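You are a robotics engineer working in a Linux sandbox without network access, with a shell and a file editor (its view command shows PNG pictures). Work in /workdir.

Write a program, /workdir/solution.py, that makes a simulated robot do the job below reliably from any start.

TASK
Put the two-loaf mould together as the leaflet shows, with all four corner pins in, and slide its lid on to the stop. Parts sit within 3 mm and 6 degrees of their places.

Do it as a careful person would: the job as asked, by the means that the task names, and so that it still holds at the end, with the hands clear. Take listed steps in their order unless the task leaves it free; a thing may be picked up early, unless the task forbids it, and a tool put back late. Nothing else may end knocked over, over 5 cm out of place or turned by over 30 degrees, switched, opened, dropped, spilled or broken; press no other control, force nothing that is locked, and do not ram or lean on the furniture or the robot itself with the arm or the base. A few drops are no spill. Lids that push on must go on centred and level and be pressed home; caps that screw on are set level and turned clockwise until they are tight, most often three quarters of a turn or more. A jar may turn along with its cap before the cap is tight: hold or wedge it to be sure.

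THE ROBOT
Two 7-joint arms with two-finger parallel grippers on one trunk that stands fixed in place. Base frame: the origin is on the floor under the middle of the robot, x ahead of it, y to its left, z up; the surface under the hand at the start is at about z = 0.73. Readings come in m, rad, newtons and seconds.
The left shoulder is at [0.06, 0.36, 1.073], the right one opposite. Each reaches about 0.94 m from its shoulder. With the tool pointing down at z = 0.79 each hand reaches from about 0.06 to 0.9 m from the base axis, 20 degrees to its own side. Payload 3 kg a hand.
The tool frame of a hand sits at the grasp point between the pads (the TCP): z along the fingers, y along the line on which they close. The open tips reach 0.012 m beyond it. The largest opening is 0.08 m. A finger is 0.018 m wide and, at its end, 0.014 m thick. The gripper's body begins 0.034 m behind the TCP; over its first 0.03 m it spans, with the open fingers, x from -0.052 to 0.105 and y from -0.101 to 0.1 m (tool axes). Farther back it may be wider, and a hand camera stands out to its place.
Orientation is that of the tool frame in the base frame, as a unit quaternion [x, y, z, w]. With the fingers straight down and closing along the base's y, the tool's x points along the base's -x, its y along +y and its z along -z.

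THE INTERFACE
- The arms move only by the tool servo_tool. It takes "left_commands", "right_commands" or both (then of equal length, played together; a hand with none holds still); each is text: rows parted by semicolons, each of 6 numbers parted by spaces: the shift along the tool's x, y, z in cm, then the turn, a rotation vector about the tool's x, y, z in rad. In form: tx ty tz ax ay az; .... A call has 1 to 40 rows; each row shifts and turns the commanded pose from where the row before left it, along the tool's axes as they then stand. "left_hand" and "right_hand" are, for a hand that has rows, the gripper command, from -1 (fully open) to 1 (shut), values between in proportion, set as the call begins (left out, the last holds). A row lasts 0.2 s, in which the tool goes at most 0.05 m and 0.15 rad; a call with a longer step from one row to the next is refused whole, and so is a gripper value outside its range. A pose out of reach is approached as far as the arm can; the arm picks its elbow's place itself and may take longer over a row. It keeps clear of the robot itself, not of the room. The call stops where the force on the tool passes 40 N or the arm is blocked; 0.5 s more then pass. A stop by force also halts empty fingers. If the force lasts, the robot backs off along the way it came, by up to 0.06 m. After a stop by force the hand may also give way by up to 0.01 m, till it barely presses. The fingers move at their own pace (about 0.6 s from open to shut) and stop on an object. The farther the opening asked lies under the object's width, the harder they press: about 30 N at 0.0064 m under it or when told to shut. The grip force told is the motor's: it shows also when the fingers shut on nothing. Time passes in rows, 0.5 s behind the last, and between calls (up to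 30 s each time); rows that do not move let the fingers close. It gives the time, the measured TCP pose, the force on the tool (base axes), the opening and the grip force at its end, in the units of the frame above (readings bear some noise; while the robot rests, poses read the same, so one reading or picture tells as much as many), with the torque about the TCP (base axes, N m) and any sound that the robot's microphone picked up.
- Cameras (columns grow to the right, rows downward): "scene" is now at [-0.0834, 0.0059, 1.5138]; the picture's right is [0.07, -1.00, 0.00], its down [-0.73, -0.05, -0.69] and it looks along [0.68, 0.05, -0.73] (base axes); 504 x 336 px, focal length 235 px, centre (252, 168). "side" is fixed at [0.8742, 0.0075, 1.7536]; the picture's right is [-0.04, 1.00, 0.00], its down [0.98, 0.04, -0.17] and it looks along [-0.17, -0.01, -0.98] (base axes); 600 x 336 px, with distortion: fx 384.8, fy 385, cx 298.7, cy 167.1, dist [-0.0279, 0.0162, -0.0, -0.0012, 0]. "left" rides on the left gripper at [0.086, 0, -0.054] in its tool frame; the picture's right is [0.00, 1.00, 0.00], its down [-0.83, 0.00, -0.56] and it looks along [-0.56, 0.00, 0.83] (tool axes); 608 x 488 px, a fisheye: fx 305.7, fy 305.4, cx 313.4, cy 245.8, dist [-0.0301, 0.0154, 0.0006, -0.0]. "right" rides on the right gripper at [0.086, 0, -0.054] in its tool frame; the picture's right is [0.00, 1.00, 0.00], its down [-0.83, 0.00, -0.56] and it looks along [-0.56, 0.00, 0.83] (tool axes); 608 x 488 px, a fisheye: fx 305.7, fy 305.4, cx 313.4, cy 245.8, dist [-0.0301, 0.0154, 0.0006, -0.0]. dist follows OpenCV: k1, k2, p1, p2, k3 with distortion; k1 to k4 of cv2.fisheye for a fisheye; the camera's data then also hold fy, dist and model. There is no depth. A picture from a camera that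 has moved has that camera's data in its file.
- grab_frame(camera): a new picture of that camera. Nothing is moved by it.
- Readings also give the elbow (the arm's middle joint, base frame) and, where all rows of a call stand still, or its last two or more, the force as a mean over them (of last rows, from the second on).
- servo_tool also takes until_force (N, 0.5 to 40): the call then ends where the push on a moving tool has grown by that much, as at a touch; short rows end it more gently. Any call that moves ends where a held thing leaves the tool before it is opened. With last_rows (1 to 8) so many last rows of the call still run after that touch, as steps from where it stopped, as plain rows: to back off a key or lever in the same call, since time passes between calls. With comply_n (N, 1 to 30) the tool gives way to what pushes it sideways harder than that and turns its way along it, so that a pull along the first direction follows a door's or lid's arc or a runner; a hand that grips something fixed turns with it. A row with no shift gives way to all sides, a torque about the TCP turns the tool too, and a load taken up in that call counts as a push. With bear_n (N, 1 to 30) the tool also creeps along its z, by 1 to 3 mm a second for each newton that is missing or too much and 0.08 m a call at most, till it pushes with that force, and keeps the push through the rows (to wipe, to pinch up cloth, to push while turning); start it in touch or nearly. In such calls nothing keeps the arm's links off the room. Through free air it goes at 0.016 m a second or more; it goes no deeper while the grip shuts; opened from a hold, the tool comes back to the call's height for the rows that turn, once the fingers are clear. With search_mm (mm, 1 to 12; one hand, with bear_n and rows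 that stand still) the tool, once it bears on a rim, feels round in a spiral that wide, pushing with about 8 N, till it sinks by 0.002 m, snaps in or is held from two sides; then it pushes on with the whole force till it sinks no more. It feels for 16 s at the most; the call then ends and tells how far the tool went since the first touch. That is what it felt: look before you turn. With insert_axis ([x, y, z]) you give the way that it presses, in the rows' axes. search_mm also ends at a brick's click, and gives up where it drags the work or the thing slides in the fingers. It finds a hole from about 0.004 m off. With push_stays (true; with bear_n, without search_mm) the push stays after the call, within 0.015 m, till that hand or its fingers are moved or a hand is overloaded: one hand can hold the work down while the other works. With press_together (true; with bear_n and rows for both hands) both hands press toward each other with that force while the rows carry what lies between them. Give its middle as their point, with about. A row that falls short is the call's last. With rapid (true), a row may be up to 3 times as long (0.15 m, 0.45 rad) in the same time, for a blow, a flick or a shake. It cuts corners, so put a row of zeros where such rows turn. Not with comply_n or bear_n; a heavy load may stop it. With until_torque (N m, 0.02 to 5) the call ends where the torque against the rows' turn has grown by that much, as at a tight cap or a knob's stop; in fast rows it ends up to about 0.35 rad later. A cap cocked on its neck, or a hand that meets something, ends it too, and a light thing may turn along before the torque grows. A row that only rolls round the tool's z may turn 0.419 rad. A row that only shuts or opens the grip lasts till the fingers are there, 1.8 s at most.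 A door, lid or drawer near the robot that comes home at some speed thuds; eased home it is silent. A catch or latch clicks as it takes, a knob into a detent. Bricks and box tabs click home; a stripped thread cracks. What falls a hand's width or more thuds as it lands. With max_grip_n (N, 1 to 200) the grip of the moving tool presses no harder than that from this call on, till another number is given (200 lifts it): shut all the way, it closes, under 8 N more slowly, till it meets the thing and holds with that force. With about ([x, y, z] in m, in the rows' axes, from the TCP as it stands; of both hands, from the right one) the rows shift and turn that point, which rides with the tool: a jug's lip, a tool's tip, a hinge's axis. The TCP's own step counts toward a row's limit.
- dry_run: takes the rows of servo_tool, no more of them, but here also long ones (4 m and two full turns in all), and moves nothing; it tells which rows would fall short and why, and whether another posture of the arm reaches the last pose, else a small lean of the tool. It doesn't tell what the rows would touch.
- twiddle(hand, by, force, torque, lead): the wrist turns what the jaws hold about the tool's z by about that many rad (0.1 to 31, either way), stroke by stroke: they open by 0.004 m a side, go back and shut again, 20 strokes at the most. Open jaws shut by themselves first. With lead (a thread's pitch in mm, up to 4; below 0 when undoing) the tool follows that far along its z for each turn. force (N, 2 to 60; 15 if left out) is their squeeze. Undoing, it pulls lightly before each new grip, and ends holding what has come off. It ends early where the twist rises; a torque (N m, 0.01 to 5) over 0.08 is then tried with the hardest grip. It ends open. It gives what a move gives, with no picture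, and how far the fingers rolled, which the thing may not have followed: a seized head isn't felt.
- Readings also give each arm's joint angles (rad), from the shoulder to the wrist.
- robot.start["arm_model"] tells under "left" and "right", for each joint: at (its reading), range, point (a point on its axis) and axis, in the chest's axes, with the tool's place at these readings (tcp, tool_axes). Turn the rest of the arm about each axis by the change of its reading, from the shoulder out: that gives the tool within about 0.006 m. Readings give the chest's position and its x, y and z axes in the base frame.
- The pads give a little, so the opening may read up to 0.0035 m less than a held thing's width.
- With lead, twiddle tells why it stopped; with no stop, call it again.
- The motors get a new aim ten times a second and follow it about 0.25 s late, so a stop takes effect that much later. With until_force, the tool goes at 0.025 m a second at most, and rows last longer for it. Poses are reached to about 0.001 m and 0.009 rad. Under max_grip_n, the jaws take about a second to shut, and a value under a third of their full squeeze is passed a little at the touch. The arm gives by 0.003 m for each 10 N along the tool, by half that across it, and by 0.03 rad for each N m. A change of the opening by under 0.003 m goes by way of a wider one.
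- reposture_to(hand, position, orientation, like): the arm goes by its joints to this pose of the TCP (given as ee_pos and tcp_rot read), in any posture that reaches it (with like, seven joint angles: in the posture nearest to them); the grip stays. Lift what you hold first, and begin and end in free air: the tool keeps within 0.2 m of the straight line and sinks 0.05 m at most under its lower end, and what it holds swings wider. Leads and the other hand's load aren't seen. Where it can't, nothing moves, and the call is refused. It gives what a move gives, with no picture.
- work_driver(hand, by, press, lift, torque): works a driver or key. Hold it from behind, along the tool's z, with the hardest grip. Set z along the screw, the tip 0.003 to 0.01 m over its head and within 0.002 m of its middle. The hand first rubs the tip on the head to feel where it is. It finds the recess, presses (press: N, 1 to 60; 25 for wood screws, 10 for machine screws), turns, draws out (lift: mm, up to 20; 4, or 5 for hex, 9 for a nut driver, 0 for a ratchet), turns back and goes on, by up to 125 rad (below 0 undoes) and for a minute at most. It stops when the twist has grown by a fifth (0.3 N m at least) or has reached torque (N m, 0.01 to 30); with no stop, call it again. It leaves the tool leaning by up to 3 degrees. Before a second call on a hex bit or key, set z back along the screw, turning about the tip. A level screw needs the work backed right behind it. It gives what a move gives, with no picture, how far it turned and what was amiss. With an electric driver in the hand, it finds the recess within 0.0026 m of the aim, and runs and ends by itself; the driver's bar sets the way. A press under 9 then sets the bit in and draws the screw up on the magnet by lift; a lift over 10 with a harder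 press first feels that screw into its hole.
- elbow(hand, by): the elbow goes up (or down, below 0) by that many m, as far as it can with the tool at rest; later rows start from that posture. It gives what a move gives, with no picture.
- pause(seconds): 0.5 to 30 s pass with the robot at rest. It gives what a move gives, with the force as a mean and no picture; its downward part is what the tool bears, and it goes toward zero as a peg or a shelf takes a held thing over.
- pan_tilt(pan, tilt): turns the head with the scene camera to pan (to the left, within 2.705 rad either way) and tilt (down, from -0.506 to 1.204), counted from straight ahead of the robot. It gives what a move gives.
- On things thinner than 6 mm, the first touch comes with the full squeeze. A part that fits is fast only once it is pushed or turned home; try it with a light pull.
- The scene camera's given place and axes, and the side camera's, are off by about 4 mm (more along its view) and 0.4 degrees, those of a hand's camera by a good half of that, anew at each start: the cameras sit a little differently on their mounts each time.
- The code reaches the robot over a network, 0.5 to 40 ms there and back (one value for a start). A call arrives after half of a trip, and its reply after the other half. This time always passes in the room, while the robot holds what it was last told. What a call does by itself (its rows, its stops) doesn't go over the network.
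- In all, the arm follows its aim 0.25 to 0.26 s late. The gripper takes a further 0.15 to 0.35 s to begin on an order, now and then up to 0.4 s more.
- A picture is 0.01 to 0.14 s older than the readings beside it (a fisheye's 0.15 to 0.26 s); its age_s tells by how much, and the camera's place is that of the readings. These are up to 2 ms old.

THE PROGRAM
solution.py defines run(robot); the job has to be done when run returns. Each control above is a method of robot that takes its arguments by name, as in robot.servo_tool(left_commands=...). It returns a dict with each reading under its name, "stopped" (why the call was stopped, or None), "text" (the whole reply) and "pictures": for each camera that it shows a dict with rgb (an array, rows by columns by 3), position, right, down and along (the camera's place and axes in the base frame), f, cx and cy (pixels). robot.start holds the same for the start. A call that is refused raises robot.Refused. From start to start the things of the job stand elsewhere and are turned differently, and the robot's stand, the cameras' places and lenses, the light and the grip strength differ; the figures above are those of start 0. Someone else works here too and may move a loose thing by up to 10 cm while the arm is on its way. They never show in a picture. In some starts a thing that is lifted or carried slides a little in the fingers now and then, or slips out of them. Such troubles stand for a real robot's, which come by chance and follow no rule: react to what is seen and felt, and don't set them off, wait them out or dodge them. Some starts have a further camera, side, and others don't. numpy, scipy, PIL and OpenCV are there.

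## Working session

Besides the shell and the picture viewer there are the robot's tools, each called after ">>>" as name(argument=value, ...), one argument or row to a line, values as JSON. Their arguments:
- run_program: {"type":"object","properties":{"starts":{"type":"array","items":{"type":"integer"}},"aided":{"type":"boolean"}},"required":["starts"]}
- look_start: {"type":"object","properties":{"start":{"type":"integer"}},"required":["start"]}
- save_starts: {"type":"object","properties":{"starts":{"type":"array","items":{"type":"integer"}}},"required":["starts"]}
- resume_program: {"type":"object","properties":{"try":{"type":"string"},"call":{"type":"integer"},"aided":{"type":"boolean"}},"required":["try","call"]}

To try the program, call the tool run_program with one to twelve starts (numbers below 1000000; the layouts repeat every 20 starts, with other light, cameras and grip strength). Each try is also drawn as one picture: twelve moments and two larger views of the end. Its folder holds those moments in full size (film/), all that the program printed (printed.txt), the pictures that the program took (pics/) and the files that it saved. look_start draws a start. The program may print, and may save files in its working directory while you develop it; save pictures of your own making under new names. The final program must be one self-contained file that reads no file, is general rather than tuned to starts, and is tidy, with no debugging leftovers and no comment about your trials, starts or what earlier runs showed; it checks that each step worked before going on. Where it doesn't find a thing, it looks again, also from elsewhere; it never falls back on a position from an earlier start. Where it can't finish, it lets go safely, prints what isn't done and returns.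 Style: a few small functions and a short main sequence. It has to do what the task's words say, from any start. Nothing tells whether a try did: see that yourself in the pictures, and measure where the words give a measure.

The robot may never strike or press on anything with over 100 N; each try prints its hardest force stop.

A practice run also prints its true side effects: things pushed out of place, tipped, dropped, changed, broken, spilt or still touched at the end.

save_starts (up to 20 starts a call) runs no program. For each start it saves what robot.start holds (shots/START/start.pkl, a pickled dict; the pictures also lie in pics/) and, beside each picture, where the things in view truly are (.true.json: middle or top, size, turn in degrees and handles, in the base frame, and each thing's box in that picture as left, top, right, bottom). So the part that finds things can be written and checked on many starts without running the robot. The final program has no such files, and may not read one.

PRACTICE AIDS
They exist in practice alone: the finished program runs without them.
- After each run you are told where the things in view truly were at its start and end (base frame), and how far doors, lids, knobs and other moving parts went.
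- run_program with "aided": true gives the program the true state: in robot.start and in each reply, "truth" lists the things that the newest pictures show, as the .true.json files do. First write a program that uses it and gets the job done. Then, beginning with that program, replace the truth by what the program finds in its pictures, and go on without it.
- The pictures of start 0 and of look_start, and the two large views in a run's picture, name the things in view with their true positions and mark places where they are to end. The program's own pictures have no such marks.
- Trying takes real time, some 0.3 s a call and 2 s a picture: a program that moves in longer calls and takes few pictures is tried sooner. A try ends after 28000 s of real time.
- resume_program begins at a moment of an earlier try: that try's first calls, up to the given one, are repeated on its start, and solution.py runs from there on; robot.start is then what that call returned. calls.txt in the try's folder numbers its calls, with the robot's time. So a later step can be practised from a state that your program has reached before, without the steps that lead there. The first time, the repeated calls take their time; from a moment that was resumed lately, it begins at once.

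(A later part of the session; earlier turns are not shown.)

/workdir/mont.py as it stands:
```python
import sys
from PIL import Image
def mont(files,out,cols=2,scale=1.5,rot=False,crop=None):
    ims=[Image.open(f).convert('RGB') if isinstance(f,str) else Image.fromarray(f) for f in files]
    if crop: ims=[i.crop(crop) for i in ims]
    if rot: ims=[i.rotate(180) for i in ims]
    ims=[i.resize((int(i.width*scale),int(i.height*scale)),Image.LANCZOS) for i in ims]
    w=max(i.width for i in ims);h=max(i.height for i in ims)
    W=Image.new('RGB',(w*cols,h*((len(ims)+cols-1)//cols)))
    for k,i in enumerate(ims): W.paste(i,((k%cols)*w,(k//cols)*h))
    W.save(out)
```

```bash
cd /workdir; cat src/f_job.py
```

```text
# ---------------------------------------------------------------- getting about and finding things

TRAVEL = 910.0      # the height of the fingers at which what they carry clears everything


def hop(rig, hand, goal, **options):
    """Goes up, over and, ready to stop at a touch, down to the goal."""
    here = rig.aim[hand]
    near = distance(goal, here, level=True) < 12 and abs(wrap(yaw_of(goal) - yaw_of(here))) < 18
    above = [shifted(pose, max(TRAVEL - pose[2, 3], 0) * UP) for pose in (here, goal)]
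    arrived = near or rig.travel(hand, *above, **options)
    if arrived and (near or goal[2, 3] < TRAVEL):
        arrived = rig.move(hand, goal, step=5, until_force=12, **options)
    require(arrived, f'the {hand} hand was stopped on its way')


def rise(rig, hand, by):
    rig.aim[hand] = rig.tool(hand)
    rig.move(hand, shifted(rig.aim[hand], by * UP), step=12)


def park(rig, hand):
    if distance(rig.tool(hand), PARKED[hand]) > 20:
        hop(rig, hand, PARKED[hand])


def overlook(rig, hand, place, **options):
    """Pictures of a place on the table from well above it, from one vantage point after another."""
    for dx, dy in ((-70, 0), (-140, 70), (-140, -70)):
        hop(rig, hand, hand_at(np.clip(place[0, 3] + dx, 520, 700), place[1, 3] + dy, 980), **options)
        yield rig.look(hand)


def survey(bench, hand, y, things):
    """Finds the things (given with their height and rough turn) around y, and how the hand's camera sits."""
    mount, pads, views = bench.rig.mounts[hand], Body('pads', PADS, np.eye(4), hand), []
    for view in overlook(bench.rig, hand, frame(760, y), opening=80):
        views.append(view)
        fit(views, [pads], [], {mount: (3, 3, 3, 0.05, 0.05, 0.05)}, (10, 7, 5, 3, 2))
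        missing = [thing.name for thing, (z, yaw) in things.items()
                   if not thing.known() and not bench.search(view, thing, frame(760, y, TABLE + z, yaw), 200)]
        if not missing:
            slack = {mount: (1, 1, 1, 0.15, 0.15, 0.15)} | {thing: ON_TABLE for thing in things}
            fit(views, [pads, *bench.group(*things)], bench.bodies, slack, (4, 3, 2))
            return
    raise Trouble(f'the {missing[0]} was not found')


def locate(bench, hand, thing, bar=FOUND):
    """Measures where a thing is now, from further up if the hand does not see it from where it is."""
    view = bench.rig.look(hand)
    if bench.spot(view, thing, bar):
        return view
    for view in overlook(bench.rig, hand, thing.pose):
        if bench.search(view, thing, thing.pose, 230):
            return view
    raise Trouble(f'the {thing.name} was not found')


def close_in(bench, hand, thing, goal, **options):
    """Brings the hand to goal(), a pose reckoned from the thing, till a picture from there confirms that pose."""
    for bar in (FOUND, FOUND_AGAIN, FOUND_AGAIN, FOUND_AGAIN):
        hop(bench.rig, hand, goal(), **options)
        view = locate(bench, hand, thing, bar)
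        if distance(goal(), bench.rig.tool(hand)) < 8:
            return view
    raise Trouble(f'the {hand} hand did not get to the {thing.name}')


# ---------------------------------------------------------------- handling parts

def leaning(hand, part, upright, places):
    """The grasp with the least lean at which the hand reaches the part at all the places, its body clear of it."""
    grasps = [shifted(upright, max(part.shape.top - 27 + 0.4 * abs(lean) - upright[2, 3], 0) * UP)
              @ hand_at(0, 0, 0, 0, lean) for lean in sorted(range(-26, 27, 2), key=abs)]
    return min(grasps, key=lambda grasp: max(0, *(overreach(hand, place @ grasp) for place in places)))


def hover(bench, hand, part, upright, destination):
    """Brings the open fingers over a part. Returns the picture from there and the grasp to take it with."""
    def grasp():
        return leaning(hand, part, upright, [part.place(), destination])

    def above():
        return shifted(part.place() @ grasp(), 60 * UP)

    view = close_in(bench, hand, part.bearer or part, above, opening=part.opening)
    return view, grasp()


def pick(bench, hand, part, upright, destination):
    """Takes a part from where it stands, with a grasp that also reaches its destination."""
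    _, grasp = hover(bench, hand, part, upright, destination)
    rig, goal = bench.rig, part.place() @ grasp
    require(rig.home_in(hand, shifted(goal, 30 * UP)) and rig.move(hand, goal, step=5, until_force=8),
            f'the fingers met something on their way to the {part.name}')
    require(any(rig.grip(hand, 0, max_grip_n=100) for _ in range(3)) and rig.holds(hand, part.width),
            f'the {part.name} was missed')
    off = untwist(inv(goal) @ rig.tool(hand)) * ((0, 0, 1, 0, 0, 0) if part.shape is PIN else (1, 0, 1, 0, 1, 0))
    part.pose, part.bearer = inv(grasp @ twist(off)), hand
    require(rig.move(hand, shifted(rig.aim[hand], 45 * UP), step=11) and rig.holds(hand, part.width),
            f'the {part.name} did not come along')


def let_go(rig, part, seat):
    hand, part.pose, part.bearer = part.bearer, seat.pose, seat.bearer
    rig.grip(hand, part.opening)
    rise(rig, hand, 60)


def tool_for(part, seat, way):
    """The pose of the hand at which the part that it holds is this far from the seat."""
    return seat.place() @ way @ inv(part.pose)


def lead(rig, part, seat, *ways, **options):
    """Moves the held part through poses reckoned from the seat. Returns how far from the seat it ends, in x, y, z."""
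    rig.move(part.bearer, *[tool_for(part, seat, way) for way in ways], **options)
    require(rig.holds(part.bearer, part.width), f'the {part.name} slipped out')
    return (inv(seat.place()) @ part.place(rig.tools()))[:3, 3]


def hold_over(bench, part, seat):
    """Brings the carried part to the start of its way into the seat, and measures both of them in one picture."""
    rig, hand = bench.rig, part.bearer
    view = close_in(bench, hand, seat.bearer, lambda: tool_for(part, seat, seat.ways[0]))
    require(rig.holds(hand, part.width), f'the {part.name} slipped out')
    bench.inspect(view, part)
    require(rig.home_in(hand, tool_for(part, seat, seat.ways[1])), f'the {part.name} met something above its place')


def push_in(rig, part, seat):
    """Lowers the part into the seat, and stirs it with a light push where it lands on a rim."""
    if seat.ways[2:]:
        lead(rig, part, seat, *seat.ways[2:], step=5, until_force=15)
        require(not rig.state['stopped'] and rig.home_in(part.bearer, tool_for(part, seat, seat.ways[-1])),
                f'the {part.name} caught on its way down')
    for low_enough, radius in ((1.5, 2), (5, 3.5), (5, None)):
        height = lead(rig, part, seat, frame(0, 0, -3), step=3, until_force=20)[2]
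        if height < -1.5:
            height = lead(rig, part, seat, frame(0, 0, height - 4), step=2, until_force=10)[2]
            require(rig.state['stopped'] or rig.force(part.bearer)[2] > 2, f'the {part.name} met no floor')
        if height < low_enough:
            return
        if radius:
            circle = [frame(radius * np.cos(a), radius * np.sin(a), height - 3) for a in np.arange(13) * np.pi / 6]
            lead(rig, part, seat, frame(0, 0, height - 3), *circle, frame(0, 0, height - 3), until_force=20)
    raise Trouble(f'the {part.name} did not go in')


def slide_on(rig, lid, seat):
    """Feels for the ends of the lips with the lid's hooks, sinks the lid onto the walls and slides it to its stop."""
    def to(x, y, z, **options):
        return lead(rig, lid, seat, frame(x, y, z), **options)

    start, _, height = seat.ways[1][:3, 3]
    for y in (0, 1.5, -1.5, 0, 3, -3):
        rig.home_in(lid.bearer, tool_for(lid, seat, frame(start - 6, y, height)))
        x = to(198, y, height, step=1.2, until_force=3)[0] + 1.5
        to(x, y, height)
        z = to(x, y, -3, step=1, until_force=2.5)[2] + 0.3
        to(x, y, z)
        if to(185, y, z, step=2, until_force=5)[0] < 192:
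            if any(to(-6, y, z + 0.7, step=5, until_force=9)[0] < 2 for _ in range(3)):
                return
        to(start - 6, y, z, step=5)
    raise Trouble('the lid did not slide on')


def find_part(bench, hand, part):
    """Looks for a part that is not in the fingers: in its seat if the hand is over that, and where it came from."""
    over_seat = distance(part.seat.place(), bench.rig.tool(hand), level=True) < 60
    for seat in (part.seat, part.home) if over_seat else (part.home,):
        part.pose, part.bearer = seat.pose, seat.bearer
        if seat.bearer is None:
            return locate(bench, hand, part)
        view, _ = hover(bench, hand, part, part.grasp, seat.place())
        if bench.sight(view, part, seat):
            return
    raise Trouble(f'the {part.name} is lost')


def recover(bench, hand, part):
    """Gets the hand clear after a step went wrong, and finds the part again if it is not held."""
    rig = bench.rig
    if part.bearer == hand and rig.holds(hand, part.width):
        return rise(rig, hand, 50)
    rig.grip(hand, part.opening)
    rise(rig, hand, 40)
    find_part(bench, hand, part)


def persist(step, remedy):
    """Repeats a step, with the remedy in between, till it works."""
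    for _ in range(5):
        try:
            return step()
        except Trouble:
            remedy()
    return step()


def set_down(rig, part, seat):
    """Lowers a held part onto a seat till it touches, and lets go."""
    hop(rig, part.bearer, tool_for(part, seat, frame(0, 0, 45)))
    offset = lead(rig, part, seat, frame(0, 0, -8), step=4, until_force=8)
    require(np.linalg.norm(offset) < 25, f'the {part.name} could not be set down')
    let_go(rig, part, seat)


# ---------------------------------------------------------------- the job

def corners(body):
    low, high = body.shape.boxes[0]
    return carry(body.pose, [(x, y, 0) for x in (low[0], high[0]) for y in (low[1], high[1])])


def draw_base(bench, target):
    """Hooks the tips of the open fingers into the base's near slot and draws it to the target."""
    def hook(y, z):
        return hand_at(0, y, z, 90, 15)

    rig, base = bench.rig, bench.base
    close_in(bench, 'right', base, lambda: base.pose @ hook(-30, 60), opening=60)
    require(rig.home_in('right', base.pose @ hook(-30, 24)), 'the fingers met something above the base')
    rig.move('right', base.pose @ hook(-30, 8), step=4, until_force=6)
    z = rig.tool('right')[2, 3] - base.pose[2, 3]
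    require(10.5 < z < 18, 'the fingers did not land on the base')
    rig.move('right', base.pose @ hook(-30, z - 5), base.pose @ hook(-43, z - 6), step=4)
    rig.move('right', target @ hook(-43, z - 6), step=12)
    rig.move('right', target @ hook(-41, z + 6), target @ hook(-43, z + 60), step=25)
    base.pose = target
    locate(bench, 'right', base)
    require(distance(base.pose, target) < 12 and abs(yaw_of(inv(target) @ base.pose)) < 5,
            'the base could not be drawn within reach')


def working_place(bench):
    """Where both hands reach all of the base: near the front of the table, between the rack and the pin holder."""
    left, right = corners(bench.rack)[:, 1].min() - 131, corners(bench.block)[:, 1].max() + 131
    return frame(632, max(min(left - 22, -30), min((left + right) / 2, right + 22)), TABLE + 16, -90)


def make_room(bench):
    """Swaps the places of the lid and the base, whose far slot the hands do not reach where it lies."""
    def hold_lid_aside():
        if lid.bearer is None:
            pick(bench, 'left', lid, lid.grasp @ frame(yaw=180), target @ behind)
        hop(rig, 'left', frame(660, 230, 870, -90) @ inv(lid.pose))
        require(rig.holds('left', lid.width), 'the lid slipped out')

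    def lay_lid_behind():
        if lid.bearer is None:
            hold_lid_aside()
        set_down(rig, lid, lid.home)
        locate(bench, 'left', lid)
        require(distance(lid.pose, lid.home.pose) < 12, 'the lid does not lie behind the base')

    rig, lid, target, behind = bench.rig, bench.lid, working_place(bench), frame(0, 130, -8)
    lid.home.pose = lid.pose
    persist(hold_lid_aside, lambda: recover(bench, 'left', lid))
    persist(lambda: draw_base(bench, target), lambda: rise(rig, 'right', 30))
    park(rig, 'right')
    lid.home.pose = bench.base.pose @ behind
    persist(lay_lid_behind, lambda: recover(bench, 'left', lid))


def install(bench, part):
    """Takes a part to its seat in the mould, till a picture shows it there."""
    def attempt():
        if part.in_place():
            return
        if part.bearer != part.hand:
            pick(bench, part.hand, part, part.grasp, part.seat.place())
        hold_over(bench, part, part.seat)
        (slide_on if part is bench.lid else push_in)(bench.rig, part, part.seat)
        let_go(bench.rig, part, part.seat)
        bench.sight(locate(bench, part.hand, bench.base), part, part.seat)
        require(part.in_place(), f'the {part.name} does not sit in its place')

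    park(bench.rig, HANDS[part.hand == 'left'])
    persist(attempt, lambda: recover(bench, part.hand, part))


def withdraw(bench):
    """Takes the hands away from the work, an empty one first; the other puts back what it still holds."""
    rig = bench.rig
    held = {part.bearer: part for part in bench.parts if part.bearer in HANDS and rig.holds(part.bearer, part.width)}
    for hand in sorted(HANDS, key=lambda hand: hand in held):
        with suppress(Trouble, rig.robot.Refused):
            if hand in held:
                set_down(rig, held[hand], held[hand].home)
            park(rig, hand)


def run(robot):
    bench = Bench(robot)
    try:
        survey(bench, 'right', -170, {bench.base: (16, -90), bench.lid: (8, -90), bench.block: (0, 0)})
        park(bench.rig, 'right')
        survey(bench, 'left', 140, {bench.rack: (0, 0)})
        make_room(bench)
        for part in bench.parts:
            install(bench, part)
    except (Trouble, robot.Refused) as trouble:
        print(f'Stopped: {trouble}. Not in place:', ', '.join(p.name for p in bench.parts if not p.in_place()))
    withdraw(bench)
```

```bash
cd /workdir; cat hooks.py; cat t.py; cat o.py; cat ev.sh p.sh; ls
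```

```text
# ---- dev-only logging
import pickle as _pk, os as _os, time as _tm, traceback as _tb
_SHOTS=[];_B=[None];_N=[0];_T0=_tm.time();_TRUE={}
def _truth(t):
    if not t: return
    t=t['things'] if isinstance(t,dict) else t
    for x in t:
        p=np.array(x['centre'])*1000;L=_TRUE.setdefault(x['name'],[])
        if not any(np.linalg.norm(p-q)<2.5 and abs(wrap(x['yaw']-y))<2 and abs(x['tilt']-tl)<2 for q,y,tl in L):
            if _N[0]>7 or L and x['name'].split()[-1] in('base','lid','holder'): print(f"      TRUE {x['name']} {p} yaw {x['yaw']} tilt {x['tilt']}")
            L.append((p,x['yaw'],x['tilt']))
def _wrap():
    mv,lk,bi,sp=Rig.move,Rig.look,Bench.__init__,Bench.spot
    def init(s,r): bi(s,r);_B[0]=s
    def move(s,h,*g,**k):
        ok=mv(s,h,*g,**k);r=s.state
        c=coordinates(h,s.tool(h));e=c-coordinates(h,g[-1] if g else s.aim[h])
        f=lambda a,n=1:' '.join(f'{v:.{n}f}' for v in a)
        snd=[l[:100] for l in r['text'].split('\n') if 'sound' in l or 'hear' in l]
        st=(r['stopped'] or '').replace('the force on the tool changed by as much as was asked','touch').split('; the commanded pose')[0][:200]
        print(f"  #{_N[0]} t{r['t']:.0f}/{_tm.time()-_T0:.0f} {h[0]} [{f(c)}] e[{f(e[:3])}|{f(e[3:])}] F[{f(s.force(h))}] T[{f(r[h+'_wrist_torque'],2)}] w{s.opening(h):.1f} g{r[h+'_grasp_force']:.0f}",st,*snd)
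        return ok
    def look(s,h):
        s.settle();rb=s.robot;got={}
        class P:
            def __getattr__(_,n): return getattr(rb,n)
            def grab_frame(_,**k): got['r']=rb.grab_frame(**k);return got['r']
        s.robot=P()
        try: v=lk(s,h)
        finally: s.robot=rb
        v.index=len(_SHOTS);v.truth=got['r'].get('truth')
        _SHOTS.append(dict(cam=h,call=_N[0],pic=got['r']['pictures'][h],truth=v.truth,mount=s.mounts[h].pose.copy(),
            world=[(b.name,b.pose,getattr(b.bearer,'name',b.bearer)) for b in _B[0].bodies],r={k:x for k,x in s.state.items() if k not in('pictures','arm_model')}))
        print(f'  shot {v.index} {h} #{_N[0]}');_truth(v.truth)
        return v
    rf,ins=Bench.refine,Bench.inspect
    def refine(s,v,b,*a,**k):
        p=b.pose;q=rf(s,v,b,*a,**k);print(f'    refine {b.name} {q:.2f}',untwist(inv(p)@b.pose),'->',untwist(b.pose)[[0,1,5]] if b.bearer is None else '');return q
    def inspect(s,v,b):
        p=b.pose;r=ins(s,v,b);d=untwist(b.pose@inv(p));print('  HELD' if np.abs(d).max()<2.5 else '  !SLID',b.name,d);return r
    Rig.move,Rig.look,Bench.__init__,Bench.refine,Bench.inspect=move,look,init,refine,inspect
    def ti(s,*a): Exception.__init__(s,*a);print('  !TROUBLE',*a)
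    Trouble.__init__=ti
    G=globals()
    def traced(n,show):
        f=G[n]
        def g(*a,**k):
            if not show: print('==',n,*[x.name for x in a if isinstance(x,Body)])
            r=f(*a,**k)
            if show: print('  ',n,show(r,*a))
            return r
        G[n]=g
    for n in ('install','survey','make_room','recover','withdraw'): traced(n,None)
    traced('lead',lambda r,*a:r)
    sg=Bench.sight
    def sight(s,v,p,seat):
        r=sg(s,v,p,seat);print('   sight',p.name,('ok' if p.pose is seat.pose else '!PROUD') if r else '!NO');return r
    Bench.sight=sight
class _Count:
    def __init__(s,r): s._r=r;s.start=r.start;s.Refused=r.Refused
    def __getattr__(s,n):
        f=getattr(s._r,n)
        def g(**k): _N[0]+=1;return f(**k)
        return g
_wrap()
_run=run
def run(robot):
    np.set_printoptions(precision=2,suppress=True,linewidth=170)
    try: _run(_Count(robot))
    except Exception:
        print('EXC',_tb.format_exc())
        for h in HANDS:
            if _B[0].rig.tool(h)[2,3]<950: _B[0].rig.look(h)
    finally:
        _pk.dump(_SHOTS,open('shots.pkl','wb'))
        print('\n'*3+' '*2500)
from dev import *
for d in sorted(glob.glob(f'runs/{sys.argv[1]}*')):
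    S=pickle.load(open(d+'/shots.pkl','rb'))
    for i,s in enumerate(S):
        b,v=bench_at(S,i)
        for p in b.parts:
            if p.bearer==s['cam'] and (len(sys.argv)<3 or sys.argv[2] in p.name):
                r0=true_of(s,p,v.tools);before=p.pose;t=time.time()
                for x in (b.base,b.rack):
                    if x.known() and np.linalg.norm((x.pose-v.tools[s['cam']])[:2,3])<200: b.spot(v,x)
                b.inspect(v,p);q=b.refine(v,p,(.01,)*6);r=true_of(s,p,v.tools);R=v.tools[s['cam']][:3,:3]
                print(d[5:],i,f'{p.name:10s} {q:.2f}',untwist(p.pose@inv(before)).round(1),*(((r0[0]@R).round(1),(r[0]@R).round(1),r[1]['tilt']) if r else ()),f'{time.time()-t:.1f}s')
from dev import *
run=sys.argv[1];S=shots(run);ims=[]
for a in sys.argv[2:]:
    i,n=a.split(':');b,v=bench_at(S,int(i));B=[x for x in b.bodies if x.name==n.replace('_',' ')][0]
    if B.bearer is None: print(b.refine(v,B,reaches=(8,5,3,2)))
    ims.append(overlay(v,b.group(B),b.bodies,scale=1.5))
cv2.imwrite('/workdir/o.png',np.hstack(ims)[...,::-1])
#!/bin/bash
# ev.sh run: notable events per start
for d in runs/$1*; do echo "--- $d $(grep -c '^== install' $d/printed.txt) installs, $(grep '^  #' $d/printed.txt | tail -1 | cut -d' ' -f3,4)"; grep -n -E '!|EXC|Error|Trouble|Stopped:|sound|hear' $d/printed.txt | cut -c1-190 | head -${2:-14}; done
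#!/bin/bash
# p.sh run [grep]
grep -v '^ *$' runs/$1*/printed.txt | cut -c1-210
__pycache__
build.sh
cal0.py
cal1.py
cal_s0.npy
dev.py
ev.sh
exp.py
fit0.py
hooks.py
lib0.py
lib1.py
mkstate.py
mont.py
ms.py
o.png
o.py
p.sh
pics
runs
s0fit.pkl
s7fit.pkl
shapecal.py
shapefit.py
shots
slips.py
solution.py
src
src_012
src_015
start0
state.py
surv.py
t.py
t2.py
truth.py
v
vis0.py
z.py
```

```bash
cd /workdir; ./p.sh 018_start33 | head -120; python3 t.py 018_start33
```

```text
== survey
  #1 t2/3 r [689.9 -170.9 980.7 -0.1 0.0 0.0] e[-0.1 -0.9 0.7|-0.1 0.0 0.0] F[-0.2 -1.4 0.4] T[-0.01 0.03 0.03] w79.9 g0 
  shot 0 right #3
    refine base 0.92 [ 1.72 -0.6   0.    0.    0.   -0.58] -> [808.32 -74.7  -93.08]
    refine base 0.29 [-4.61  1.93  0.    0.    0.    2.11] -> [811.7  -74.79 -97.89]
    refine base 0.30 [ 4.93 -1.71  0.    0.    0.   -4.21] -> [813.95 -75.12 -86.71]
    refine base 0.10 [ 1.27 -0.5   0.    0.    0.    0.35] -> [ 817.19  -44.1  -104.65]
    refine lid 0.89 [-1.78 -0.72  0.    0.    0.   -0.45] -> [643.06 -29.33 -82.95]
    refine lid 0.54 [ 1.9   0.53  0.    0.    0.   -0.61] -> [809.45 -98.92 -93.11]
    refine lid 0.51 [ 1.13 -2.33  0.    0.    0.    1.95] -> [806.58 -46.93 -93.05]
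    refine lid 0.23 [-1.31 -1.44  0.    0.    0.    1.3 ] -> [ 807.87 -104.41 -101.2 ]
    refine pin holder 0.81 [-0.45 -1.77  0.    0.    0.    0.26] -> [ 694.55 -290.77    0.26]
    refine pin holder 0.45 [ 2.48 -1.5   0.    0.    0.    2.57] -> [ 694.26 -284.81   -4.93]
    refine pin holder 0.39 [ 1.6  -2.49  0.    0.    0.    1.43] -> [ 693.91 -285.25    8.93]
    refine pin holder 0.32 [ 1.09 -0.35  0.    0.    0.   -0.49] -> [ 690.15 -274.05   14.51]
  #4 t8/22 r [471.7 -416.7 989.5 0.0 0.0 0.0] e[1.7 3.3 -0.5|0.0 0.0 0.0] F[0.0 -0.7 -0.5] T[0.02 -0.04 -0.01] w79.9 g0 
== survey
  #5 t10/25 l [688.9 138.0 980.2 -0.1 0.1 0.1] e[-1.1 -2.0 0.2|-0.1 0.1 0.1] F[-0.3 0.2 1.2] T[0.00 0.01 -0.02] w79.9 g0 
  shot 1 left #7
    refine rack 0.82 [-1.81 -1.47  0.    0.    0.    0.94] -> [798.19 199.53   0.94]
    refine rack 0.40 [-1.75  0.94  0.    0.    0.   -0.74] -> [795.18 195.79   4.26]
    refine rack 0.28 [ 0.48 -0.42  0.    0.    0.    0.9 ] -> [803.44 209.54  -4.1 ]
    refine rack 0.20 [ 2.17 -0.05  0.    0.    0.    0.42] -> [772.14 186.33  10.42]
== make_room
  #8 t16/42 l [643.3 -27.7 909.3 7.3 -7.9 0.1] e[0.1 2.3 -0.7|0.3 0.1 0.1] F[-0.3 0.2 0.6] T[-0.05 -0.01 -0.02] w61.7 g0 
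  #9 t20/50 l [645.1 -30.3 817.8 6.8 -8.3 -0.1] e[1.9 -0.3 0.3|-0.3 -0.3 -0.1] F[0.3 -0.6 -0.2] T[-0.01 -0.01 -0.01] w61.7 g0 
  shot 2 left #11
    refine lid 0.73 [-0.05 -0.83  0.    0.    0.    0.16] -> [642.39 -30.04 -82.78]
  #12 t24/61 l [643.6 -30.7 788.3 7.0 -8.3 -0.3] e[1.2 -0.7 0.8|-0.2 -0.3 -0.3] F[0.1 -0.9 -0.2] T[-0.02 0.00 0.00] w61.7 g0 
  #13 t24/62 l [643.4 -30.9 787.2 7.0 -8.2 -0.4] e[1.0 -0.9 -0.3|-0.2 -0.2 -0.4] F[0.1 0.2 0.6] T[0.02 0.03 0.02] w61.7 g0 
  #14 t25/63 l [642.3 -30.2 788.4 7.0 -7.8 0.2] e[-0.1 -0.2 0.9|-0.2 0.2 0.2] F[-0.5 0.2 -0.6] T[0.00 -0.02 -0.01] w61.7 g0 
  #15 t27/66 l [642.6 -30.1 757.3 7.0 -7.8 0.2] e[0.2 -0.1 -0.2|-0.2 0.2 0.2] F[-0.4 -0.6 -0.3] T[0.00 0.00 0.00] w61.7 g0 
  #16 t28/71 l [643.0 -30.2 757.4 7.3 -7.9 0.1] e[0.6 -0.2 -0.1|0.1 0.1 0.1] F[0.1 -1.0 3.6] T[0.08 0.29 -0.13] w43.7 g34 
  #17 t30/76 l [644.3 -29.6 803.5 7.5 -7.8 0.2] e[1.9 0.4 1.0|0.2 0.2 0.2] F[-0.2 0.4 -3.8] T[0.01 0.02 -0.03] w43.7 g33 
  #18 t32/83 l [662.0 231.7 911.1 0.3 -7.7 -0.0] e[1.4 1.7 1.1|0.3 0.2 -0.0] F[0.1 -1.4 -2.2] T[0.08 0.00 0.01] w43.7 g34 
  #19 t34/86 l [660.9 229.6 889.7 -0.1 -7.8 0.2] e[0.3 -0.4 0.3|-0.1 0.1 0.2] F[0.2 0.4 -2.9] T[0.01 -0.02 0.00] w43.7 g34 
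  #20 t38/99 r [779.5 -77.7 911.1 -2.6 -15.1 -0.1] e[1.0 -3.9 1.1|0.4 -0.1 -0.1] F[-0.2 -0.8 -0.2] T[0.03 -0.03 -0.01] w59.8 g0 
  #21 t44/116 r [776.4 -71.6 805.4 -3.2 -15.0 -0.2] e[-2.1 2.2 -0.6|-0.2 0.0 -0.2] F[0.0 0.2 -0.6] T[0.03 0.01 0.03] w59.8 g0 
  shot 3 right #23
      TRUE black sliding lid [661. 230. 879.] yaw -90.0 tilt 0
    refine base 0.89 [-0.01 -0.43  0.    0.    0.    0.2 ] -> [808.   -75.33 -92.81]
  #24 t47/128 r [775.1 -72.0 769.8 -3.2 -15.0 -0.2] e[-2.9 1.9 -0.2|-0.4 0.0 -0.2] F[0.2 -0.4 0.4] T[-0.03 0.01 0.00] w59.8 g0 
  #25 t48/130 r [776.4 -73.2 769.0 -2.9 -15.1 0.4] e[-1.6 0.7 -1.0|-0.1 -0.1 0.4] F[-0.6 -0.4 -0.3] T[-0.02 0.03 0.00] w59.8 g0 
  #26 t49/132 r [777.9 -72.7 769.8 -2.9 -14.9 0.3] e[-0.1 1.2 -0.2|-0.1 0.1 0.3] F[-0.2 -0.7 0.0] T[0.00 -0.02 0.00] w59.8 g0 
  #27 t50/134 r [778.2 -73.8 770.1 -2.8 -15.0 -0.3] e[0.2 0.1 0.1|-0.0 0.0 -0.3] F[0.2 0.0 0.7] T[-0.01 -0.02 0.00] w59.8 g0 
  #28 t51/138 r [778.8 -73.4 760.2 -2.7 -15.0 -0.2] e[0.8 0.5 6.2|0.1 0.0 -0.2] F[0.0 -0.6 0.5] T[0.01 0.00 0.02] w59.8 g0 stopped in row 5 (right hand): touch
  #29 t53/144 r [767.9 -73.2 759.3 -2.8 -15.5 0.0] e[2.8 0.0 5.1|0.0 -0.5 0.0] F[4.1 0.3 7.4] T[-0.37 0.03 0.19] w59.9 g0 
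  #30 t57/158 r [591.6 -34.9 758.6 -0.2 -15.5 0.0] e[2.6 -0.8 4.4|-0.2 -0.5 0.0] F[3.4 -1.2 6.5] T[-0.18 -0.03 -0.04] w59.8 g0 
  #31 t58/162 r [587.5 -34.4 821.4 -0.3 -15.1 0.1] e[-1.5 -0.3 1.2|-0.3 -0.1 0.1] F[0.1 0.6 0.1] T[0.01 0.02 0.03] w59.8 g0 
  shot 4 right #33
      TRUE black mould base [632. -35. 738.] yaw -90.0 tilt 0
      TRUE white nozzle [657. 480. 750.] yaw -90.0 tilt 90
    refine base 0.87 [ 1.26 -0.03  0.    0.    0.   -0.28] -> [631.97 -35.32 -90.28]
  #34 t62/175 r [466.6 -421.2 989.6 0.1 -0.2 0.3] e[-3.4 -1.2 -0.4|0.1 -0.2 0.3] F[0.4 -0.4 0.2] T[-0.01 0.04 -0.02] w59.8 g0 
  #35 t64/182 l [761.6 -37.3 908.6 -0.1 -7.7 0.2] e[-1.0 -1.3 -1.4|0.1 0.2 0.2] F[0.4 0.3 -2.5] T[0.00 -0.01 -0.01] w43.7 g34 
  #36 t69/196 l [764.4 -34.7 802.1 -0.6 -7.9 -0.1] e[1.8 1.3 -0.3|-0.3 0.0 -0.1] F[-0.6 -0.3 -3.0] T[0.00 0.04 0.00] w43.7 g34 
  #37 t73/207 l [764.6 -35.7 757.5 -0.6 -8.0 0.0] e[2.0 0.3 8.1|-0.3 -0.1 0.0] F[0.1 -0.1 -3.1] T[0.06 -0.04 0.01] w43.7 g34 stopped in row 14 (left hand): touch
   lead [-0.28  2.08  0.1 ]
  #38 t74/209 l [763.6 -35.6 757.8 -0.6 -8.0 0.0] e[-1.0 0.1 0.3|0.0 0.0 0.0] F[0.1 -0.5 -0.1] T[0.00 -0.02 -0.01] w61.9 g0 
  #39 t76/213 l [764.4 -35.2 818.1 -0.6 -8.0 0.0] e[0.8 0.4 0.3|0.0 0.0 0.0] F[0.0 -0.6 0.0] T[0.02 0.02 -0.02] w61.9 g0 
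  shot 5 left #41
      TRUE black sliding lid [764. -36. 747.] yaw -91.0 tilt 0
    refine lid 0.43 [-0.12 -0.79  0.    0.    0.   -0.23] -> [761.18 -35.83 -90.51]
    refine lid 0.43 [-0.12 -0.79  0.    0.    0.   -0.23] -> [761.18 -35.83 -90.51]
    refine lid 0.21 [-0.72  0.06  0.    0.    0.   -0.49] -> [761.91 -35.24 -80.77]
    refine lid 0.13 [-0.33 -0.12  0.    0.    0.    0.24] -> [ 746.91  -35.61 -100.03]
    refine lid 0.12 [ 0.22 -1.1   0.    0.    0.    1.18] -> [742.94 -36.4  -76.59]
  #42 t79/223 l [690.4 -33.4 980.2 -0.3 -0.1 -0.1] e[-1.6 2.6 0.2|-0.3 -0.1 -0.1] F[-0.1 -0.8 0.8] T[-0.01 0.00 -0.04] w61.9 g0 
  shot 6 left #44
    refine lid 0.96 [ 1.3  -0.37  0.    0.    0.   -0.12] -> [763.63 -36.25 -90.39]
    refine lid 0.96 [-2.05  2.37  0.    0.    0.    7.37] -> [763.63 -36.24 -90.4 ]
    refine lid 0.96 [ 1.63  2.44  0.    0.    0.   -7.61] -> [763.63 -36.26 -90.39]
    refine lid 0.30 [-0.79  0.9   0.    0.    0.    1.55] -> [ 747.05  -34.38 -101.23]
== install near side
  #45 t84/236 l [796.8 255.2 910.0 1.0 0.2 -0.3] e[-0.0 -2.2 0.0|0.1 0.2 -0.3] F[0.2 -0.9 0.2] T[0.04 0.02 0.00] w29.9 g0 
  #46 t86/241 l [796.8 259.5 860.8 1.1 0.1 0.3] e[-0.0 2.1 0.2|0.2 0.1 0.3] F[-0.4 0.0 0.9] T[0.02 -0.02 0.00] w29.9 g0 
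  shot 7 left #48
      TRUE brass thumb nut [765. 480. 750.] yaw -90.0 tilt 0
    refine rack 0.83 [ 0.05  0.27  0.    0.    0.   -0.1 ] -> [797.84 199.15   0.87]
  #49 t90/249 l [797.0 258.3 830.1 1.1 0.2 0.3] e[0.0 0.7 -0.5|0.3 0.2 0.3] F[0.2 0.4 0.2] T[0.00 -0.03 0.01] w29.9 g0 
  #50 t91/250 l [797.1 258.3 830.5 1.1 0.1 0.3] e[0.1 0.7 -0.1|0.3 0.1 0.3] F[0.0 -0.1 -0.3] T[0.00 0.03 0.00] w29.9 g0 
  #51 t91/251 l [797.0 257.4 830.2 0.8 -0.1 -0.0] e[0.0 -0.2 -0.4|-0.1 -0.1 -0.0] F[-0.3 1.1 0.0] T[-0.01 0.01 0.01] w29.9 g0 
  #52 t93/254 l [797.4 257.4 799.6 0.8 -0.1 -0.0] e[0.4 -0.2 -1.0|-0.1 -0.1 -0.0] F[-0.6 0.1 0.6] T[-0.01 0.01 -0.01] w29.9 g0 
  #53 t94/257 l [797.4 257.5 799.7 0.8 -0.1 -0.0] e[0.4 -0.1 -0.9|-0.1 -0.1 -0.0] F[0.2 -0.1 0.2] T[0.02 -0.08 0.01] w9.0 g34 
  #54 t96/262 l [798.0 257.6 845.3 0.8 -0.1 -0.0] e[1.0 -0.0 -0.3|-0.1 -0.1 -0.0] F[0.0 0.2 -2.2] T[0.00 -0.01 0.00] w9.0 g34 
  #55 t99/272 l [588.7 -33.1 908.2 -90.0 -0.1 0.2] e[-1.8 2.5 -1.8|0.3 0.0 0.2] F[0.3 0.3 -1.9] T[-0.02 -0.01 -0.03] w9.0 g34 
  #56 t103/282 l [590.9 -37.1 829.9 -90.5 -0.1 0.2] e[0.4 -1.5 1.8|-0.2 0.0 0.2] F[0.1 -0.4 -1.8] T[0.04 0.01 0.00] w9.0 g34 
  shot 8 left #58
      TRUE long mould side [593. -36. 799.] yaw -90.0 tilt 0
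    refine base 0.74 [ 1.01 -0.5   0.    0.    0.    0.22] -> [631.47 -36.33 -90.06]
    refine near side 0.57 [-1.    0.02  0.01  0.    0.03  0.09] -> 
    refine near side 0.54 [-1.02  0.02 -2.54  0.01  0.    0.06] -> 
    refine near side 0.54 [-1.08  0.02  0.1   0.01  0.02  0.07] -> 
    refine near side 0.56 [-2.57  0.06 -4.26  0.    0.01  0.02] -> 
    refine near side 0.56 [-2.62  0.05 -1.46  0.    0.02  0.03] -> 
    refine near side 0.63 [ 0.19  0.08  1.65  0.01 -0.06  0.06] -> 
    refine near side 0.61 [ 0.05  0.03  4.08  0.   -0.    0.06] -> 
    refine near side 0.61 [ 0.01  0.01  6.86 -0.01  0.    0.07] -> 
    refine near side 0.51 [-1.44  0.1   2.43  0.    0.    0.09] -> 
    refine near side 0.48 [-2.02  0.13  2.48  0.    0.01  0.1 ] -> 
    refine near side 0.37 [-0.3   0.17 -0.1   0.    0.01  0.09] -> 
    refine near side 0.39 [-0.34  0.19  2.16  0.01 -0.01  0.1 ] -> 
    refine near side 0.46 [-0.97  0.   -2.86 -0.02  0.14  0.08] -> 
    refine near side 0.54 [-1.04  0.01 -0.39  0.01  0.56  0.07] -> 
    refine near side 0.60 [-1.96  0.03 -3.47 -0.01  1.95  0.14] -> 
    refine near side 0.43 [-0.92  0.06  0.8   0.01  0.96  0.08] -> 
    refine near side 0.50 [-2.79  0.05 -1.4  -0.   -0.28  0.07] -> 
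    refine near side 0.60 [-0.29  0.03  0.99 -0.01  0.28  0.11] -> 
  HELD near side [-0.98  0.01  0.01  0.    0.03  0.09]
  #59 t106/294 l [591.8 -39.0 817.2 -90.4 -0.2 0.0] e[1.9 -1.3 4.1|-0.3 -0.0 0.0] F[-2.4 2.0 4.1] T[-0.05 0.17 -0.01] w9.0 g34 
  #60 t107/296 l [590.8 -37.9 816.3 -90.2 -0.6 0.2] e[0.9 -0.2 3.2|-0.0 -0.5 0.2] F[-1.5 3.6 5.6] T[-0.25 0.09 0.13] w9.0 g34 
  #61 t108/297 l [590.9 -37.5 815.3 -90.2 -0.6 0.1] e[1.0 0.2 2.2|-0.0 -0.4 0.1] F[-1.5 5.9 6.3] T[-0.24 0.12 0.14] w9.0 g34 
  #62 t109/299 l [590.7 -37.7 814.3 -90.3 -0.1 0.2] e[0.8 0.0 1.2|-0.2 0.1 0.2] F[0.0 8.6 6.6] T[-0.23 0.04 0.12] w9.0 g34 
  #63 t109/301 l [590.9 -36.8 813.1 -90.2 -0.2 0.0] e[1.0 0.9 0.0|-0.0 -0.0 0.0] F[-0.1 6.4 6.1] T[-0.29 0.02 0.04] w9.0 g34 
  #64 t111/307 l [589.8 -38.2 813.3 -90.2 0.0 0.2] e[-0.1 -0.5 16.2|-0.0 0.1 0.2] F[-0.7 -0.2 0.1] T[-0.24 0.01 -0.01] w9.0 g34 stopped in row 5 (left hand): touch
   lead [ 0.35  0.01 13.2 ]
  #65 t115/319 l [589.5 -37.7 812.1 -90.0 0.1 -0.1] e[-0.4 0.0 1.8|0.2 0.2 -0.1] F[1.1 2.3 4.3] T[-0.02 -0.07 0.04] w9.0 g34 
   lead [-0.21 -0.52 12.02]
  #66 t116/326 l [589.6 -38.6 806.9 -90.2 0.2 -0.0] e[-0.3 -0.9 9.8|-0.0 0.3 0.0] F[-0.2 0.7 0.1] T[-0.16 -0.03 -0.05] w9.0 g34 stopped in row 5 (left hand): touch
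   lead [ 0.6  -0.34  6.82]
018_start33 8 near side  0.57 [-1.   0.   0.   0.   0.   0.1] [-0.8 -0.6 -7. ] [ 0.2 -0.6 -7. ] 0 0.5s
018_start33 9 near side  0.77 [-0.5 -0.   0.  -0.   0.   0. ] [ 0.2  0.2 -6.4] [ 0.7  0.2 -6.4] 0 0.3s
018_start33 10 near side  0.77 [-0.5 -0.  -0.   0.   0.  -0. ] [ 0.5 -0.2 -6.7] [ 1.  -0.2 -6.7] 0 0.3s
018_start33 11 near side  0.83 [-0.4 -0.   0.7 -0.   0.  -0. ] [ 0.3  0.2 -6.8] [ 0.8  0.2 -7.5] 0 0.3s
018_start33 12 near side  0.77 [-0.5 -0.  -0.  -0.   0.  -0. ] [ 0.4 -0.1 -7.3] [ 0.9 -0.1 -7.3] 0 0.3s
018_start33 13 near side  0.73 [-0.  -0.   2.6  0.   0.  -0. ] [ 1.   0.1 -7.2] [ 1.1  0.1 -9.9] 0 0.3s
018_start33 14 near side  0.67 [-1.2  0.  -1.4 -0.  -0.5 -0.1] [  0.1  -0.  -10. ] [ 1.2 -0.  -8.6] 0 0.5s
018_start33 15 near side  0.77 [ 0.5 -0.  -1.  -0.   0.3  0. ] [ 1.3 -0.5 -8.4] [ 0.9 -0.5 -7.5] 0 0.5s
018_start33 16 near side  0.62 [ 0.3 -0.  -0.  -0.  -0.   0. ] [ 1.4 -0.4 -7.7] [ 1.1 -0.4 -7.6] 1 0.3s
018_start33 17 near side  0.75 [-1.2  0.1 -7.7  0.  -0.   0. ] [ 1.5 -0.2 -7.7] [ 2.7 -0.3  0.1] 0 0.3s
018_start33 18 near side  0.75 [-1.2  0.1 -7.7  0.  -0.   0. ] [ 1.5 -0.2 -7.7] [ 2.7 -0.3  0. ] 0 0.3s
018_start33 19 near side  0.77 [ 0.2 -0.  -0.  -0.  -0.   0. ] [ 1.2 -0.4 -8. ] [ 0.9 -0.4 -8. ] 0 0.3s
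```

```bash
cd /workdir; cat dev.py; python3 o.py 018_start33 8:near_side 9:near_side
```

```text
import pickle,glob,sys,time
import numpy as np
np.set_printoptions(precision=2,suppress=True,linewidth=170)
for f in sorted(glob.glob('/workdir/src/*.py')): exec(compile(open(f).read(),f,'exec'))
from mont import mont
def tools_of(r):
    T={}
    for h in HANDS:
        T[h]=frame(*np.array(r[h+'_ee_pos'])*1000);T[h][:3,:3]=Rotation.from_quat(r[h+'_tcp_rot']).as_matrix()@np.diag([-1,1,-1])
    return T,{h:r[h+'_width']*1000 for h in HANDS}
def load_views(run):
    S=pickle.load(open(f'/workdir/runs/{run}/shots.pkl','rb'))
    N=frame(-85.8,0,54.2);N[:3,:3]=[[0,.8271,.5621],[1,0,0],[0,.5621,-.8271]];M={h:Body(h,None,N.copy(),h) for h in HANDS}
    return S,M,[View(s['cam'],s['pic'],M[s['cam']],*tools_of(s['r'])) if s['cam'] in HANDS else None for s in S]
def overlay(v,targets,bodies,scale=1.6,gain=1.8,mag=6):
    im=cv2.resize(np.clip(v.rgb*gain,0,255).astype('u1'),None,fx=scale,fy=scale,interpolation=cv2.INTER_CUBIC)
    for b in targets:
        e=v.edges(b,bodies)
        if not len(e):continue
        P=b.place(v.tools);u=v.project(carry(P,e[:,0]));q,n,w=v.match(P,e,2)
        for a,c,k in zip(u,q,w):
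            f=lambda p:tuple(((p+.5)*scale*16).astype(int).tolist())
            if k>0.1: cv2.line(im,f(a),f(a+(c-a)*mag),(255,0,0),1,cv2.LINE_AA,4)
            cv2.circle(im,f(a),14,(0,255,0) if k>0.1 else (255,0,255),-1,cv2.LINE_AA,4)
    return im
def desc(b): return np.r_[b.pose[:3,3],Rotation.from_matrix(b.pose[:3,:3]).as_euler('ZYX',degrees=True)]
def ortho(v,T,u,w,ur,wr,s,gain=1.5,grid=5):
    a=np.arange(ur[0],ur[1],1/s);b=np.arange(wr[1],wr[0],-1/s)
    p=a[None,:,None]*np.array(u)+b[:,None,None]*np.array(w)
    im=np.clip(v.sample(v.project(carry(T,p)))*gain,0,255).astype('u1').copy()
    for x in range(int(np.ceil(ur[0]/grid))*grid,int(ur[1]),grid):
        cv2.putText(im,str(x),(int((x-ur[0])*s),10),0,.35,(255,255,0))
        for y in range(int(np.ceil(wr[0]/grid))*grid,int(wr[1]),grid): cv2.circle(im,(int((x-ur[0])*s),int((wr[1]-y)*s)),1,(0,255,0),-1)
    for y in range(int(np.ceil(wr[0]/grid))*grid,int(wr[1]),grid): cv2.putText(im,str(y),(0,int((wr[1]-y)*s)),0,.35,(255,255,0))
    return im
class _R: 
    def __init__(s,r,p): s.start=dict(r,pictures={h:p for h in HANDS})
def bench_at(S,i):
    """the Bench as it was when shot i was taken, and that view"""
    s=S[i];b=Bench(_R(s['r'],s['pic']));by={x.name:x for x in b.bodies}
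    for n,p,br in s['world']: by[n].pose=p;by[n].bearer=by.get(br,br)
    b.rig.mounts[s['cam']].pose=s['mount'] if np.linalg.norm(s['mount'][:3,3])>50 else inv(tools_of(s['r'])[0][s['cam']])@camera_pose(s['pic'])@s['mount']
    return b,View(s['cam'],s['pic'],b.rig.mounts[s['cam']],*tools_of(s['r']))
def shots(run): return pickle.load(open(glob.glob(f'/workdir/runs/{run}*/shots.pkl')[0],'rb'))
KIND={'side':'long mould side','end':'short mould end','pin':'brass corner pin','divider':'copper divider','lid':'black sliding lid','base':'black mould base','rack':'slotted holder','holder':'pin holder'}
MID={'side':(0,5.15,30),'end':(0,-13,29.5),'pin':(0,0,-4),'divider':(0,0,34),'lid':(0,0,9),'base':(0,0,-8),'rack':(0,0,15),'holder':(0,0,22)}
def kind(b): return [w for w in b.name.split() if w in KIND][-1] if not b.name.startswith('pin ') or 'holder' in b.name else 'pin'
def true_of(s,b,tools):
    t=s['truth']
    if not t: return None
    t=t['things'] if isinstance(t,dict) else t
    k=kind(b);c=carry(b.place(tools),MID[k])
    L=[x for x in t if x['name']==KIND[k]]
    if not L: return None
    x=min(L,key=lambda x:np.linalg.norm(np.array(x['centre'])*1000-c))
    return np.array(x['centre'])*1000-c,x
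```

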